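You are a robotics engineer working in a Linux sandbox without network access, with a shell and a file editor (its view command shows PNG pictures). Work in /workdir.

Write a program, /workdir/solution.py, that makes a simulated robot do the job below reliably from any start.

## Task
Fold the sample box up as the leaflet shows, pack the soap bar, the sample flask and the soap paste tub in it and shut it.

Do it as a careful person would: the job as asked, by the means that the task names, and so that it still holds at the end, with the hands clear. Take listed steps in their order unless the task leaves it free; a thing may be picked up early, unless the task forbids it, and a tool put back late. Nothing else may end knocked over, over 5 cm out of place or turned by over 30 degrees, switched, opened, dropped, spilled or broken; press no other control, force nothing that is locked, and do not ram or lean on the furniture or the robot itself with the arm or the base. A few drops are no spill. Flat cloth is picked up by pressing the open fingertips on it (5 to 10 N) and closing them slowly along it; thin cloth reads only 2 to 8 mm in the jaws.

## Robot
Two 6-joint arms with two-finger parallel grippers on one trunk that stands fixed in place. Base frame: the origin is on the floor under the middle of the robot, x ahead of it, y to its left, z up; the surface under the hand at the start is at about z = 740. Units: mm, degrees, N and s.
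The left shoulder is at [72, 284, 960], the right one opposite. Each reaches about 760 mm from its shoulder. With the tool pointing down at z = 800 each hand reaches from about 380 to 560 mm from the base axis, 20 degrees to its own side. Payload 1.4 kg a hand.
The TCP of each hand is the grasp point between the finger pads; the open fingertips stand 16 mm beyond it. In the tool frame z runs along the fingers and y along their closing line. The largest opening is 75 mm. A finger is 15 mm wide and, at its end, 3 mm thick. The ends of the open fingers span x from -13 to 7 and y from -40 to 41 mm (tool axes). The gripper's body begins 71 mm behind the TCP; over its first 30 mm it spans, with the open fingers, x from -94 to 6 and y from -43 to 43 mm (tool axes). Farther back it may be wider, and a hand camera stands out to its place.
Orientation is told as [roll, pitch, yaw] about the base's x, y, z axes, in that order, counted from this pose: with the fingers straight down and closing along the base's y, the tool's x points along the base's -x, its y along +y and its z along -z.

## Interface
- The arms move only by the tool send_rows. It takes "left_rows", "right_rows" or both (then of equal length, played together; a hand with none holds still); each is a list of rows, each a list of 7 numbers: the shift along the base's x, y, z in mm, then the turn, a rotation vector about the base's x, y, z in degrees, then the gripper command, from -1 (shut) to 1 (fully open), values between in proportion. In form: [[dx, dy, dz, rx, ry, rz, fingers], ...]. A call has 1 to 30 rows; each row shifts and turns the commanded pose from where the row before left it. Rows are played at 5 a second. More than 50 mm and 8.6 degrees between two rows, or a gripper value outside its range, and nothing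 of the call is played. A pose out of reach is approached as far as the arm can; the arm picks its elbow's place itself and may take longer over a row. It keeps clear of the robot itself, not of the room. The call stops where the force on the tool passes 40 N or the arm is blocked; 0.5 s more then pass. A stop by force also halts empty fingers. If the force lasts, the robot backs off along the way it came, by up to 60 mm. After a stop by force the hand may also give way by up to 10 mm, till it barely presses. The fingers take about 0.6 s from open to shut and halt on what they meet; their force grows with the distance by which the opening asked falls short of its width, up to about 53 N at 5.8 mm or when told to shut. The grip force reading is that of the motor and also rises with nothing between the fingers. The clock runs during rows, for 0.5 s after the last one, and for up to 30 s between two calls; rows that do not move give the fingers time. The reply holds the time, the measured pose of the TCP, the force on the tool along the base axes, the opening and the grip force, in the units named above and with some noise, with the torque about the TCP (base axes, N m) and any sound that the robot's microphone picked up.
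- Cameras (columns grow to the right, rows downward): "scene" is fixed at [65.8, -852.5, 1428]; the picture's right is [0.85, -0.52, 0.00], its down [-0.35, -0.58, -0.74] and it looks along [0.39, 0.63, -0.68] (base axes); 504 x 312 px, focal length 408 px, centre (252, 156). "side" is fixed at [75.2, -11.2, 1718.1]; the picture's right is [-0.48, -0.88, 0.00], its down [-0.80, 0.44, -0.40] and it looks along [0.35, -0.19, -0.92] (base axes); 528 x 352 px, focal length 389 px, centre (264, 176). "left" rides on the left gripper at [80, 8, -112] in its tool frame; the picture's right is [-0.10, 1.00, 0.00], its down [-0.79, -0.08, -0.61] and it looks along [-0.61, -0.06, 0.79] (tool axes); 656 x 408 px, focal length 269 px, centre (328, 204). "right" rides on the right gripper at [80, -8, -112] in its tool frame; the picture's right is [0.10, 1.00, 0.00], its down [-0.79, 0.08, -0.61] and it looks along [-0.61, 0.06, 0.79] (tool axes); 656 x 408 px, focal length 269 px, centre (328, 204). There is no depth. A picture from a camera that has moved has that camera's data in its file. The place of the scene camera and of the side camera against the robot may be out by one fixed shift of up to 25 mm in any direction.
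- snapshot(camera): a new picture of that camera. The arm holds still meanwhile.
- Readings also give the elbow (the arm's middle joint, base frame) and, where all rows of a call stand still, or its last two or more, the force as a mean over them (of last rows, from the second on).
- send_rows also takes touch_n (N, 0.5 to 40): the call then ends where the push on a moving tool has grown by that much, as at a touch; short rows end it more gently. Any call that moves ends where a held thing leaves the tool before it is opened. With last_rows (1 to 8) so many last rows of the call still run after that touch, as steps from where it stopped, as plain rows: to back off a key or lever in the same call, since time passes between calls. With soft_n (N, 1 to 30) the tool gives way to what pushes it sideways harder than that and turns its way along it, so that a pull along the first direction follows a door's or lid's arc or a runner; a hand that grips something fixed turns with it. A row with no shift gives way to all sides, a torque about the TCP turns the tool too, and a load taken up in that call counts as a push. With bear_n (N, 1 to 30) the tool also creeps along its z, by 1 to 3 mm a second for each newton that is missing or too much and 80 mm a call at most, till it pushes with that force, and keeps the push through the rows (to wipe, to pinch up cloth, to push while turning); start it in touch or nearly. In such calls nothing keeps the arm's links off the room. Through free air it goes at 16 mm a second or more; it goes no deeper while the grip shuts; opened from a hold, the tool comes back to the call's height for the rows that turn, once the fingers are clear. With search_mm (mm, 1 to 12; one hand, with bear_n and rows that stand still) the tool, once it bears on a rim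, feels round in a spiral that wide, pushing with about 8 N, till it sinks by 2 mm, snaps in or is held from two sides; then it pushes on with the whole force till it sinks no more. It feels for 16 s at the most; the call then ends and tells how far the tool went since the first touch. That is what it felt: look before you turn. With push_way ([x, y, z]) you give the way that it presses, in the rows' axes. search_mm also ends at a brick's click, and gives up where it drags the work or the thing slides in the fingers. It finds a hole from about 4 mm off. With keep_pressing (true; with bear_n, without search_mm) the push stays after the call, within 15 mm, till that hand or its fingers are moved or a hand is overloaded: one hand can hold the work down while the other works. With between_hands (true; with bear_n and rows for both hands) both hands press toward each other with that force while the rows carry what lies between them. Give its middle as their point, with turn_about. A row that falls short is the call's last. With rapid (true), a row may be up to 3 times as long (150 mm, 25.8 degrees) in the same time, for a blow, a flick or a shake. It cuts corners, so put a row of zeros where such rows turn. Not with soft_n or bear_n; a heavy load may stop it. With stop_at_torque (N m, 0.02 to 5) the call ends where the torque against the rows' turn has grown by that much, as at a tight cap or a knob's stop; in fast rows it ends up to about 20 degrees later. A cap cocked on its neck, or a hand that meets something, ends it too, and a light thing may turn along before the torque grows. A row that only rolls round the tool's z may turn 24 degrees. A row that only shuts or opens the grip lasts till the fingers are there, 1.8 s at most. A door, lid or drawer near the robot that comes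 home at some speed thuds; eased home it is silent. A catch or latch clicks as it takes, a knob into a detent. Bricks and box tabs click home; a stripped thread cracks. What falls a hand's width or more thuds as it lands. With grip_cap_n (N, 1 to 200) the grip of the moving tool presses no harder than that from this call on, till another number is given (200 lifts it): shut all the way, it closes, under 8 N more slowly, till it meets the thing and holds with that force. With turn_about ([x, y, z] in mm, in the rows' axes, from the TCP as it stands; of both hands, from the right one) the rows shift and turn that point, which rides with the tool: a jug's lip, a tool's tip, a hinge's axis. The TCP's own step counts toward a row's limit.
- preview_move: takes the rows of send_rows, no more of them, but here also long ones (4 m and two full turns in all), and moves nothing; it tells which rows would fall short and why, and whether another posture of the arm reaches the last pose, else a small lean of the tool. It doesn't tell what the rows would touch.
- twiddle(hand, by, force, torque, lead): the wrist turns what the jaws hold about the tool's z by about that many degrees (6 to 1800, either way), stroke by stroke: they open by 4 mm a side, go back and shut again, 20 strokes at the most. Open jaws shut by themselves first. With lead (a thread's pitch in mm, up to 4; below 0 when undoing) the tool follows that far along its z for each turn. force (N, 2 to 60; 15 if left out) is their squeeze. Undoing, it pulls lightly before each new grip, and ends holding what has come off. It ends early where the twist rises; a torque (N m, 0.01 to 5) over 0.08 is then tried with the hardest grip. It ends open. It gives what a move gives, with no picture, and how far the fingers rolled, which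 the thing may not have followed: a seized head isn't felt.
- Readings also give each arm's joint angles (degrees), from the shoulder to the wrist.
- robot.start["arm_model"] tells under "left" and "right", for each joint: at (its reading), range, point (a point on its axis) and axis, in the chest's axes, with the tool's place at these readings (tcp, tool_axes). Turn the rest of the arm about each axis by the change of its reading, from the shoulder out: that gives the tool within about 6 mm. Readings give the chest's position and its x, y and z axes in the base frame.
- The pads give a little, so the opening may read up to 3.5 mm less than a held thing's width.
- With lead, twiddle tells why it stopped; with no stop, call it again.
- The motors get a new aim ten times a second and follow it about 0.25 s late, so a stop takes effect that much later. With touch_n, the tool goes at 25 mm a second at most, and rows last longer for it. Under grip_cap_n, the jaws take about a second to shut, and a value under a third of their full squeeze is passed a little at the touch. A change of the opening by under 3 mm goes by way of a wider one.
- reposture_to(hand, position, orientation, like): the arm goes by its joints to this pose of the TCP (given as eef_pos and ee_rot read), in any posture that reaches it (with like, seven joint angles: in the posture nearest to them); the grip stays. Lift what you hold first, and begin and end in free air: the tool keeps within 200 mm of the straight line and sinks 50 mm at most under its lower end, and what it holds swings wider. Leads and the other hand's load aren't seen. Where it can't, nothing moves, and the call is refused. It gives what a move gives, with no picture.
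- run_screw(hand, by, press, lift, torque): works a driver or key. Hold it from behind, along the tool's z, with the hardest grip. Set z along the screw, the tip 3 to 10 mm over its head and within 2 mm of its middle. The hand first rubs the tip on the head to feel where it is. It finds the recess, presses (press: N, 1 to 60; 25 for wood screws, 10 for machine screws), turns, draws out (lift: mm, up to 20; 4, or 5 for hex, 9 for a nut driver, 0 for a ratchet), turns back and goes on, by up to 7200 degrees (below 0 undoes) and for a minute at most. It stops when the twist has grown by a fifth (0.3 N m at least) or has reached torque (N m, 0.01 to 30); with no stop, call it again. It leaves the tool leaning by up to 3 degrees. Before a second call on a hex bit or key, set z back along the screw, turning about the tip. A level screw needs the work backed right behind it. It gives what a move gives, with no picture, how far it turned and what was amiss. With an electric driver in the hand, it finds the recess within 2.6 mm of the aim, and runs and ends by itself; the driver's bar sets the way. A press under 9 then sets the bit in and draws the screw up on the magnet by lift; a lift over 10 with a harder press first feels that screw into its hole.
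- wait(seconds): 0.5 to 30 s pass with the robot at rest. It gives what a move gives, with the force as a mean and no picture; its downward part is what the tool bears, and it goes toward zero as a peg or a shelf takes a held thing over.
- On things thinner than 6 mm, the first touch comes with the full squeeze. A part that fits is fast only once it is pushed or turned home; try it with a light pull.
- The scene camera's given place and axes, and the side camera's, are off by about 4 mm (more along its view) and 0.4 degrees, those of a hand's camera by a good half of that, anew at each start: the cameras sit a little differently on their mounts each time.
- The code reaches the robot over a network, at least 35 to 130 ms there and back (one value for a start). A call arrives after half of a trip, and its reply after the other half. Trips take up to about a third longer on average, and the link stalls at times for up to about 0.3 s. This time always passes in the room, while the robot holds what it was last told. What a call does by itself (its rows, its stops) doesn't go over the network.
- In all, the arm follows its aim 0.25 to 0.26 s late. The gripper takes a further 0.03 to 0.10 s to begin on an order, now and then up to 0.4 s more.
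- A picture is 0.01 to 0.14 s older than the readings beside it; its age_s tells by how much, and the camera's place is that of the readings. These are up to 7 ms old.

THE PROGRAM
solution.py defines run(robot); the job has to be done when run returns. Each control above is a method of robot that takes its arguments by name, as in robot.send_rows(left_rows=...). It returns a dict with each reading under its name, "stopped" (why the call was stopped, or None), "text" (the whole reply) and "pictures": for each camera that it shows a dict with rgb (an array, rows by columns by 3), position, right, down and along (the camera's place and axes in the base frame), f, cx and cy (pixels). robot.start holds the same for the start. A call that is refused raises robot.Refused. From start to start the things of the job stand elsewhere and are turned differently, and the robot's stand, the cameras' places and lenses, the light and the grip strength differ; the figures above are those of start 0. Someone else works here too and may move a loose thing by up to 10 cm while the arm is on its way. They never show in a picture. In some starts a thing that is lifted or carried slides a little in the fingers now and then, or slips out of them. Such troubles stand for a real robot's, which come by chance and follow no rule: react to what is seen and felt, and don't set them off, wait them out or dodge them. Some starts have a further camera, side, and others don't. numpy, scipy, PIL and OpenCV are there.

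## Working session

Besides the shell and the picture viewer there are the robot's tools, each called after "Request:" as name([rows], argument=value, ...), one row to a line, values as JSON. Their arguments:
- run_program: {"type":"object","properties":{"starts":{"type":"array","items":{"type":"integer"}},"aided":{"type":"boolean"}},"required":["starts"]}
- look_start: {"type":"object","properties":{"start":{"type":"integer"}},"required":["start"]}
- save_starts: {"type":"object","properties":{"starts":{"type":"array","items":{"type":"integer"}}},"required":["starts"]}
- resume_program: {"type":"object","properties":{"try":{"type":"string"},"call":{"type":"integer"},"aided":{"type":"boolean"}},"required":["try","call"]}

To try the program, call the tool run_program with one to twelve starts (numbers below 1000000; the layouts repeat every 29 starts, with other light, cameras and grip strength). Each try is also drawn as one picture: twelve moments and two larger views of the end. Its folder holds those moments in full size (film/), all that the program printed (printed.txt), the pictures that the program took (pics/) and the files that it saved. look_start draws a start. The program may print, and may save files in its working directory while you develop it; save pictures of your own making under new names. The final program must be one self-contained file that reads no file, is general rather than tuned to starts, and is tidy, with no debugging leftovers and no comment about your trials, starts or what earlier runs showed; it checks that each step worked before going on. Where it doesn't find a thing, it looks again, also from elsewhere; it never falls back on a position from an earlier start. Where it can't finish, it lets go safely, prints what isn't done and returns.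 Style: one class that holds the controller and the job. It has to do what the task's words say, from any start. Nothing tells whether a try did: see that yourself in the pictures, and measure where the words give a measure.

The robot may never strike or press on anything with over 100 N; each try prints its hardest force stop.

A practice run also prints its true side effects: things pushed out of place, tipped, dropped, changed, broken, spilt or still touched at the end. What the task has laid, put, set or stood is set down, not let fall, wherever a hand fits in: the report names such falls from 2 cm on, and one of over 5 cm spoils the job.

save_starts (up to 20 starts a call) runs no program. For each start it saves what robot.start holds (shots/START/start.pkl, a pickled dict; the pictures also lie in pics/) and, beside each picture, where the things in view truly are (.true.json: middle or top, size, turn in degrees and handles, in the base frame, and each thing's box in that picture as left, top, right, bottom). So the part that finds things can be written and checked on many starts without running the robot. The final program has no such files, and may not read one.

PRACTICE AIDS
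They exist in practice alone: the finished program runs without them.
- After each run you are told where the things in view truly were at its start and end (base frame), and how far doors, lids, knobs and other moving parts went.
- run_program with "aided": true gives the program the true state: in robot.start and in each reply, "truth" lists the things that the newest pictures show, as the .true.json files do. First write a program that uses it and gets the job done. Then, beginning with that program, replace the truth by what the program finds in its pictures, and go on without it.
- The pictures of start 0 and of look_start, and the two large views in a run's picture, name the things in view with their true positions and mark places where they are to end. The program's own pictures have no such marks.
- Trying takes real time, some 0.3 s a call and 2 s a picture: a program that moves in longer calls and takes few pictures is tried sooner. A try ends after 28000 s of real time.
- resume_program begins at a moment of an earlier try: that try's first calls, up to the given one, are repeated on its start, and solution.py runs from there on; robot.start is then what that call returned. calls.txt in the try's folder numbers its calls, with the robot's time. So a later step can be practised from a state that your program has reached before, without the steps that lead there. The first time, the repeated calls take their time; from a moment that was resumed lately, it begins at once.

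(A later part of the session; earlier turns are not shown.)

Request:
run_program(starts=[209,238,267], aided=false)

```text
start 209: the program ran to its end; ended at 2467 s after 984 calls; force stops 0; side effects: none; picture: runs/099_start209/film.png
truly, at the start (base frame, mm): sample box middle [421.0, 28.0, 741.0], turned 46.0 degrees; soap bar middle [612.0, -209.0, 751.0], turned 79.0 degrees; sample box inside top [420.0, 30.0, 743.0], turned 46.0 degrees; sample flask middle [637.0, -32.0, 750.0], turned -75.0 degrees; soap paste tub middle [725.0, -109.0, 750.0], turned 119.0 degrees; sample box left back ear middle [264.0, 19.0, 741.0], turned to 0.0 degrees (shut 90.0, open 0.0); sample box left lid wing middle [196.0, 99.0, 741.0], turned to 0.0 degrees (shut 90.0, open 0.0); sample box back wall middle [345.0, 102.0, 741.0], turned to -0.0 degrees (shut 90.0, open 0.0); sample box lid middle [272.0, 173.0, 741.0], turned to 0.0 degrees (shut 90.0, open 0.0); sample box left side middle [340.0, -55.0, 741.0], turned to 0.0 degrees (shut 90.0, open 0.0); sample box left front ear middle [417.0, -130.0, 741.0], turned to -0.0 degrees (shut 90.0, open 0.0); sample box lid flap middle [203.0, 240.0, 741.0], turned to 0.0 degrees (shut 90.0, open 0.0); sample box right lid wing middle [344.0, 251.0, 741.0], turned to 0.0 degrees (shut 90.0, open 0.0); sample box right back ear middle [426.0, 185.0, 741.0], turned to 0.0 degrees (shut 90.0, open 0.0); sample box right side middle [502.0, 112.0, 741.0], turned to 0.0 degrees (shut 90.0, open 0.0); sample box front wall middle [497.0, -46.0, 741.0], turned to -0.0 degrees (shut 90.0, open 0.0)
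truly, at the end (base frame, mm): sample box middle [376.0, 124.0, 741.0], turned -176.0 degrees; soap bar middle [344.0, 141.0, 754.0], turned 5.0 degrees; sample box inside top [376.0, 122.0, 743.0], turned -176.0 degrees; sample flask middle [394.0, 80.0, 753.0], turned 2.0 degrees; soap paste tub middle [420.0, 144.0, 753.0], turned 120.0 degrees; sample box wall top middle [371.0, 203.0, 791.0], turned to 86.7 degrees (shut 90.0, open 0.0); sample box right front ear middle [308.0, 198.0, 766.0], turned to 89.6 degrees (shut 90.0, open 0.0); sample box front wall middle [370.0, 206.0, 766.0], turned to 89.4 degrees (shut 90.0, open 0.0); sample box inner wall middle [371.0, 199.0, 767.0], turned to 92.4 degrees (shut 90.0, open 0.0); sample box lid flap middle [371.0, 194.0, 765.0], turned to 85.4 degrees (shut 90.0, open 0.0); sample box left front ear middle [433.0, 207.0, 766.0], turned to 89.6 degrees (shut 90.0, open 0.0); sample box lid middle [377.0, 117.0, 788.0], turned to 94.3 degrees (shut 90.0, open 0.0); sample box right side middle [285.0, 118.0, 766.0], turned to 89.6 degrees (shut 90.0, open 0.0); sample box right lid wing middle [290.0, 113.0, 769.0], turned to 90.0 degrees (shut 90.0, open 0.0); box folding leaflet middle [598.0, 297.0, 873.0], turned -44.0 degrees; sample box left lid wing middle [463.0, 126.0, 769.0], turned to 92.6 degrees (shut 90.0, open 0.0)
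truly, parts that move: sample box left back ear turns from 90 (shut) to 0 (open) degrees: 0 at the start, -7.8 to 150.4 on the way, 89.4 at the end; sample box left lid wing turns from 90 (shut) to 0 (open) degrees: 0 at the start, 0 to 157.8 on the way, 92.6 at the end; sample box back wall turns from 90 (shut) to 0 (open) degrees: -0 at the start, -1.7 to 90.5 on the way, 87.5 at the end; sample box lid turns from 90 (shut) to 0 (open) degrees: 0 at the start, -1.3 to 94.3 on the way, 94.3 at the end; sample box left side turns from 90 (shut) to 0 (open) degrees: 0 at the start, 0 to 139.8 on the way, 89.6 at the end; sample box left front ear turns from 90 (shut) to 0 (open) degrees: -0 at the start, -7.5 to 151 on the way, 89.6 at the end; sample box lid flap turns from 90 (shut) to 0 (open) degrees: 0 at the start, 0 to 113.8 on the way, 85.4 at the end; sample box right lid wing turns from 90 (shut) to 0 (open) degrees: 0 at the start, 0 to 153.2 on the way, 90 at the end
The box is folded, packed and shut.

start 238: the program ran to its end; ended at 2575 s after 1066 calls; force stops 0; side effects: none; picture: runs/099_start238/film.png
truly, at the start (base frame, mm): sample box middle [421.0, 28.0, 741.0], turned 46.0 degrees; soap bar middle [612.0, -209.0, 751.0], turned 79.0 degrees; sample box inside top [420.0, 30.0, 743.0], turned 46.0 degrees; sample flask middle [637.0, -32.0, 750.0], turned -75.0 degrees; soap paste tub middle [725.0, -109.0, 750.0], turned 119.0 degrees; sample box back wall middle [345.0, 102.0, 741.0], turned to -0.0 degrees (shut 90.0, open 0.0); sample box left back ear middle [264.0, 19.0, 741.0], turned to 0.0 degrees (shut 90.0, open 0.0); sample box lid middle [272.0, 173.0, 741.0], turned to 0.0 degrees (shut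 90.0, open 0.0); sample box left lid wing middle [196.0, 99.0, 741.0], turned to 0.0 degrees (shut 90.0, open 0.0); sample box right back ear middle [426.0, 185.0, 741.0], turned to 0.0 degrees (shut 90.0, open 0.0); sample box left side middle [340.0, -55.0, 741.0], turned to 0.0 degrees (shut 90.0, open 0.0); sample box right lid wing middle [344.0, 251.0, 741.0], turned to 0.0 degrees (shut 90.0, open 0.0); sample box left front ear middle [417.0, -130.0, 741.0], turned to -0.0 degrees (shut 90.0, open 0.0); sample box lid flap middle [203.0, 240.0, 741.0], turned to 0.0 degrees (shut 90.0, open 0.0); sample box right side middle [502.0, 112.0, 741.0], turned to 0.0 degrees (shut 90.0, open 0.0); sample box front wall middle [497.0, -46.0, 741.0], turned to -0.0 degrees (shut 90.0, open 0.0)
truly, at the end (base frame, mm): sample box middle [342.0, 141.0, 741.0], turned -154.0 degrees; soap bar middle [303.0, 143.0, 754.0], turned 28.0 degrees; sample box inside top [343.0, 140.0, 743.0], turned -154.0 degrees; sample flask middle [359.0, 102.0, 753.0], turned 25.0 degrees; soap paste tub middle [373.0, 177.0, 753.0], turned 177.0 degrees; sample box wall top middle [308.0, 212.0, 791.0], turned to 86.8 degrees (shut 90.0, open 0.0); sample box front wall middle [307.0, 215.0, 766.0], turned to 89.4 degrees (shut 90.0, open 0.0); sample box left front ear middle [364.0, 239.0, 766.0], turned to 89.6 degrees (shut 90.0, open 0.0); sample box inner wall middle [310.0, 208.0, 767.0], turned to 92.3 degrees (shut 90.0, open 0.0); sample box lid flap middle [312.0, 204.0, 764.0], turned to 84.9 degrees (shut 90.0, open 0.0); sample box right front ear middle [252.0, 185.0, 766.0], turned to 89.6 degrees (shut 90.0, open 0.0); sample box lid middle [345.0, 135.0, 787.0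], turned to 94.8 degrees (shut 90.0, open 0.0); sample box left lid wing middle [420.0, 174.0, 768.0], turned to 98.0 degrees (shut 90.0, open 0.0); sample box left side middle [425.0, 181.0, 766.0], turned to 89.7 degrees (shut 90.0, open 0.0); sample box right lid wing middle [267.0, 100.0, 768.0], turned to 94.0 degrees (shut 90.0, open 0.0); sample box right side middle [259.0, 101.0, 766.0], turned to 89.7 degrees (shut 90.0, open 0.0)
truly, parts that move: sample box back wall turns from 90 (shut) to 0 (open) degrees: -0 at the start, -1.5 to 90.5 on the way, 87.6 at the end; sample box left back ear turns from 90 (shut) to 0 (open) degrees: 0 at the start, -6.8 to 150 on the way, 89.6 at the end; sample box lid turns from 90 (shut) to 0 (open) degrees: 0 at the start, -0.9 to 94.8 on the way, 94.8 at the end; sample box left lid wing turns from 90 (shut) to 0 (open) degrees: 0 at the start, 0 to 166.2 on the way, 98 at the end; sample box right back ear turns from 90 (shut) to 0 (open) degrees: 0 at the start, -7 to 149.4 on the way, 89.6 at the end; sample box left side turns from 90 (shut) to 0 (open) degrees: 0 at the start, 0 to 139.3 on the way, 89.7 at the end; sample box right lid wing turns from 90 (shut) to 0 (open) degrees: 0 at the start, 0 to 159.4 on the way, 94 at the end; sample box left front ear turns from 90 (shut) to 0 (open) degrees: -0 at the start, -6.7 to 150.7 on the way, 89.6 at the end
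The box is folded, packed and shut.

start 267: the program ran to its end; ended at 2343 s after 977 calls; force stops 0; side effects: none; picture: runs/099_start267/film.png
truly, at the start (base frame, mm): sample box middle [421.0, 28.0, 741.0], turned 46.0 degrees; soap bar middle [612.0, -209.0, 751.0], turned 79.0 degrees; sample box inside top [420.0, 30.0, 743.0], turned 46.0 degrees; sample flask middle [637.0, -32.0, 750.0], turned -75.0 degrees; soap paste tub middle [725.0, -109.0, 750.0], turned 119.0 degrees; sample box back wall middle [345.0, 102.0, 741.0], turned to -0.0 degrees (shut 90.0, open 0.0); sample box left back ear middle [264.0, 19.0, 741.0], turned to 0.0 degrees (shut 90.0, open 0.0); sample box lid middle [272.0, 173.0, 741.0], turned to 0.0 degrees (shut 90.0, open 0.0); sample box left lid wing middle [196.0, 99.0, 741.0], turned to 0.0 degrees (shut 90.0, open 0.0); sample box right back ear middle [426.0, 185.0, 741.0], turned to 0.0 degrees (shut 90.0, open 0.0); sample box left side middle [340.0, -55.0, 741.0], turned to 0.0 degrees (shut 90.0, open 0.0); sample box right lid wing middle [344.0, 251.0, 741.0], turned to 0.0 degrees (shut 90.0, open 0.0); sample box left front ear middle [417.0, -130.0, 741.0], turned to -0.0 degrees (shut 90.0, open 0.0); sample box right side middle [502.0, 112.0, 741.0], turned to 0.0 degrees (shut 90.0, open 0.0); sample box lid flap middle [203.0, 240.0, 741.0], turned to 0.0 degrees (shut 90.0, open 0.0); sample box front wall middle [497.0, -46.0, 741.0], turned to -0.0 degrees (shut 90.0, open 0.0)
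truly, at the end (base frame, mm): sample box middle [364.0, 114.0, 741.0], turned -174.0 degrees; soap bar middle [329.0, 126.0, 754.0], turned 6.0 degrees; sample box inside top [364.0, 112.0, 743.0], turned -174.0 degrees; sample flask middle [365.0, 72.0, 753.0], turned 7.0 degrees; soap paste tub middle [397.0, 142.0, 753.0], turned -84.0 degrees; sample box wall top middle [356.0, 192.0, 791.0], turned to 84.4 degrees (shut 90.0, open 0.0); sample box right front ear middle [294.0, 186.0, 766.0], turned to 89.6 degrees (shut 90.0, open 0.0); sample box front wall middle [356.0, 195.0, 766.0], turned to 89.4 degrees (shut 90.0, open 0.0); sample box inner wall middle [357.0, 188.0, 767.0], turned to 94.8 degrees (shut 90.0, open 0.0); sample box lid flap middle [357.0, 184.0, 765.0], turned to 85.4 degrees (shut 90.0, open 0.0); sample box left front ear middle [418.0, 198.0, 766.0], turned to 89.6 degrees (shut 90.0, open 0.0); sample box lid middle [365.0, 107.0, 788.0], turned to 94.3 degrees (shut 90.0, open 0.0); sample box right side middle [273.0, 105.0, 766.0], turned to 89.6 degrees (shut 90.0, open 0.0); sample box right lid wing middle [279.0, 101.0, 769.0], turned to 93.0 degrees (shut 90.0, open 0.0); box folding leaflet middle [598.0, 297.0, 873.0], turned -44.0 degrees; sample box left lid wing middle [450.0, 118.0, 769.0], turned to 94.5 degrees (shut 90.0, open 0.0)
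truly, parts that move: sample box back wall turns from 90 (shut) to 0 (open) degrees: -0 at the start, -1.1 to 90.5 on the way, 87.6 at the end; sample box left back ear turns from 90 (shut) to 0 (open) degrees: 0 at the start, -6.8 to 150.6 on the way, 89.5 at the end; sample box lid turns from 90 (shut) to 0 (open) degrees: 0 at the start, -5.5 to 94.3 on the way, 94.3 at the end; sample box left lid wing turns from 90 (shut) to 0 (open) degrees: 0 at the start, 0 to 160.7 on the way, 94.5 at the end; sample box right back ear turns from 90 (shut) to 0 (open) degrees: 0 at the start, -7 to 149.5 on the way, 89.5 at the end; sample box left side turns from 90 (shut) to 0 (open) degrees: 0 at the start, 0 to 139.1 on the way, 89.6 at the end; sample box right lid wing turns from 90 (shut) to 0 (open) degrees: 0 at the start, 0 to 158 on the way, 93 at the end; sample box left front ear turns from 90 (shut) to 0 (open) degrees: -0 at the start, -6.7 to 150.2 on the way, 89.6 at the end
The box is folded, packed and shut.
```

```bash
cd /workdir; cmp solution.py runs/099_start209/solution.py && echo same; grep -n -i "truth\|open(\|pickle\|debug" solution.py | head; cat runs/099_start*/printed.txt; for d in runs/097_start2*; do echo "$d: $(sort $d/printed.txt | uniq -c | tr '\n' ';' | tr -s ' ' | cut -c1-420)"; done; python3 - <<'E'
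from PIL import Image, ImageDraw
import glob
ds=sorted(glob.glob('runs/097_start2*'))+sorted(glob.glob('runs/099_start2*'))
im=Image.new('RGB',(4*400,4*248))
for i,d in enumerate(ds):
    f=max(glob.glob(d+'/pics/*_scene.png'),key=lambda f:int(f.split('/')[-1].split('_')[0]))
    p=Image.open(f).convert('RGB').resize((400,248));ImageDraw.Draw(p).text((4,4),d[5:],fill='yellow');im.paste(p,(400*(i%4),248*(i//4)))
im.save('tmp/ends.png')
E
```

```text
same
The box is folded, packed and shut.
The box is folded, packed and shut.
The box is folded, packed and shut.
runs/097_start201:  1 Could not fold the left side up: the card slipped out of the fingers; 1 Could not fold the right back ear in: the box is not where it was; 2 Could not fold the right side up: the card slipped out of the fingers; 1 The box is folded, packed and shut.;
runs/097_start202:  2 Could not crease the inner wall: the card slipped out of the fingers; 1 The box is folded, packed and shut.;
runs/097_start203:  2 Could not fold the left lid wing up: the card slipped out of the fingers; 2 Could not fold the right side up: the card slipped out of the fingers; 1 The box is folded, packed and shut.;
runs/097_start204:  1 Could not crease the inner wall: the card slipped out of the fingers; 1 The box is folded, packed and shut.;
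runs/097_start205:  1 Could not crease the inner wall: no arm can get at it; 1 The box is folded, packed and shut.;
runs/097_start206:  1 Could not fold the right side up: the card slipped out of the fingers; 1 Could not pack the sample flask: it is not where it was; 1 The box is folded, packed and shut.;
runs/097_start207:  1 The box is folded, packed and shut.;
runs/097_start208:  1 Could not fold the right front ear in: the card is not between the fingers; 1 The box is folded, packed and shut.;
runs/097_start209:  9 Could not pack the soap paste tub: no arm can get at it; 1 Not done: pack the soap paste tub; shut the lid;
runs/097_start210:  1 The box is folded, packed and shut.;
runs/097_start211:  1 The box is folded, packed and shut.;
runs/097_start212:  1 Could not crease the inner wall: the card slipped out of the fingers; 1 The box is folded, packed and shut.;
```

View /workdir/tmp/ends.png

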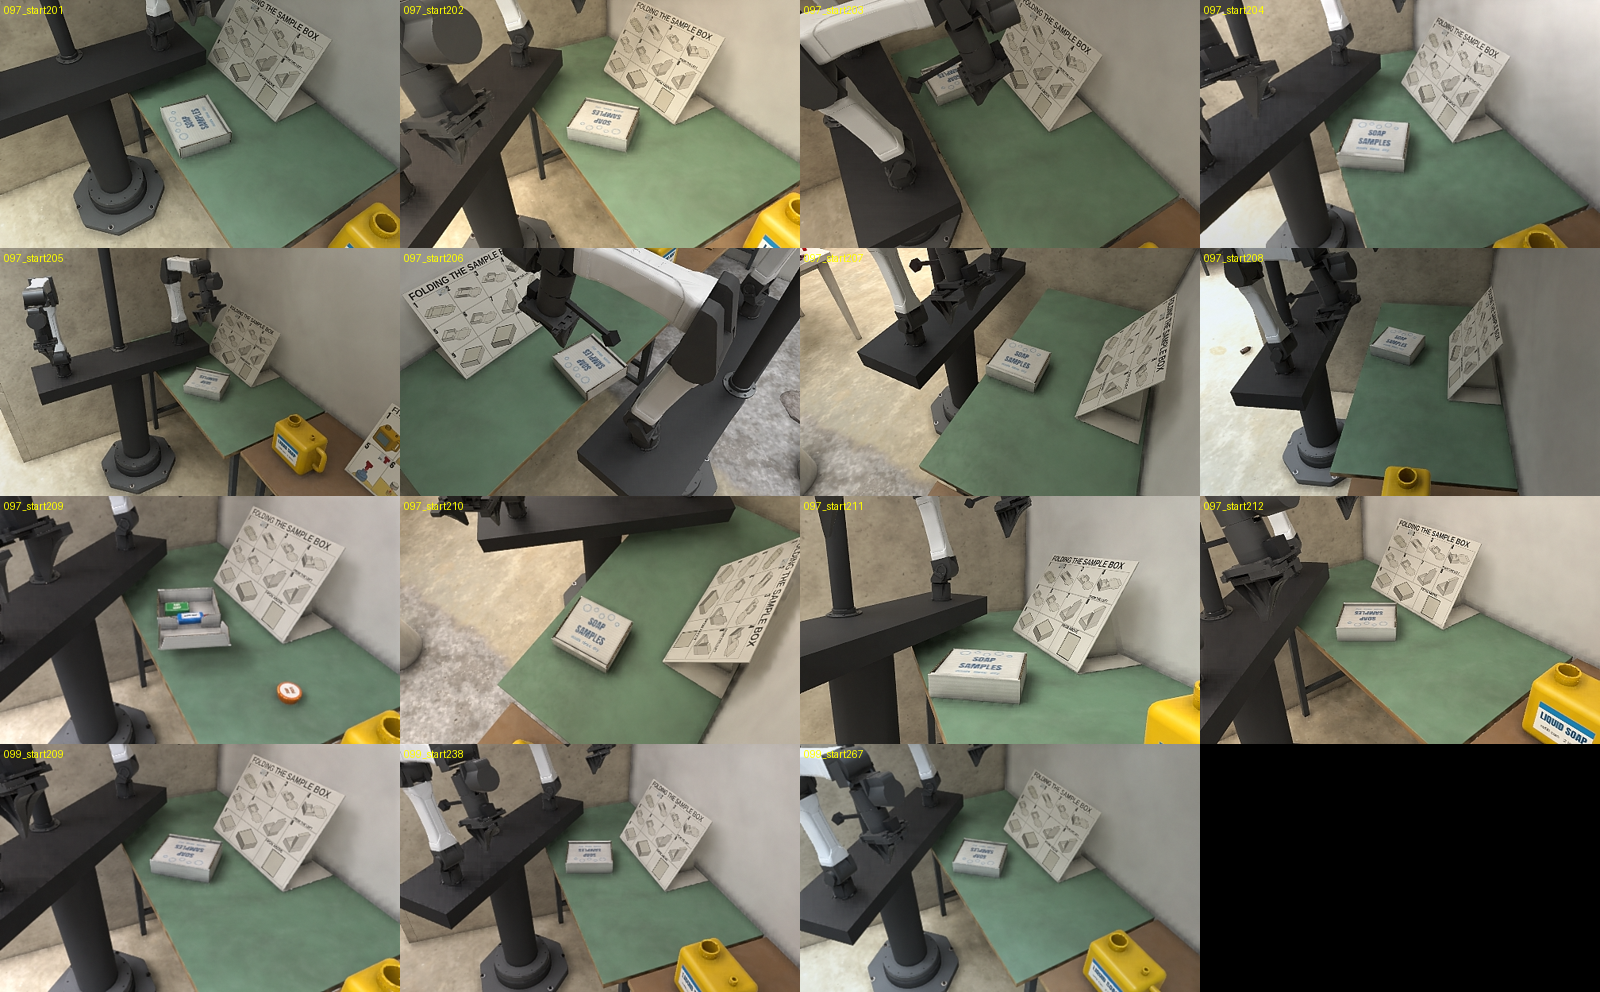

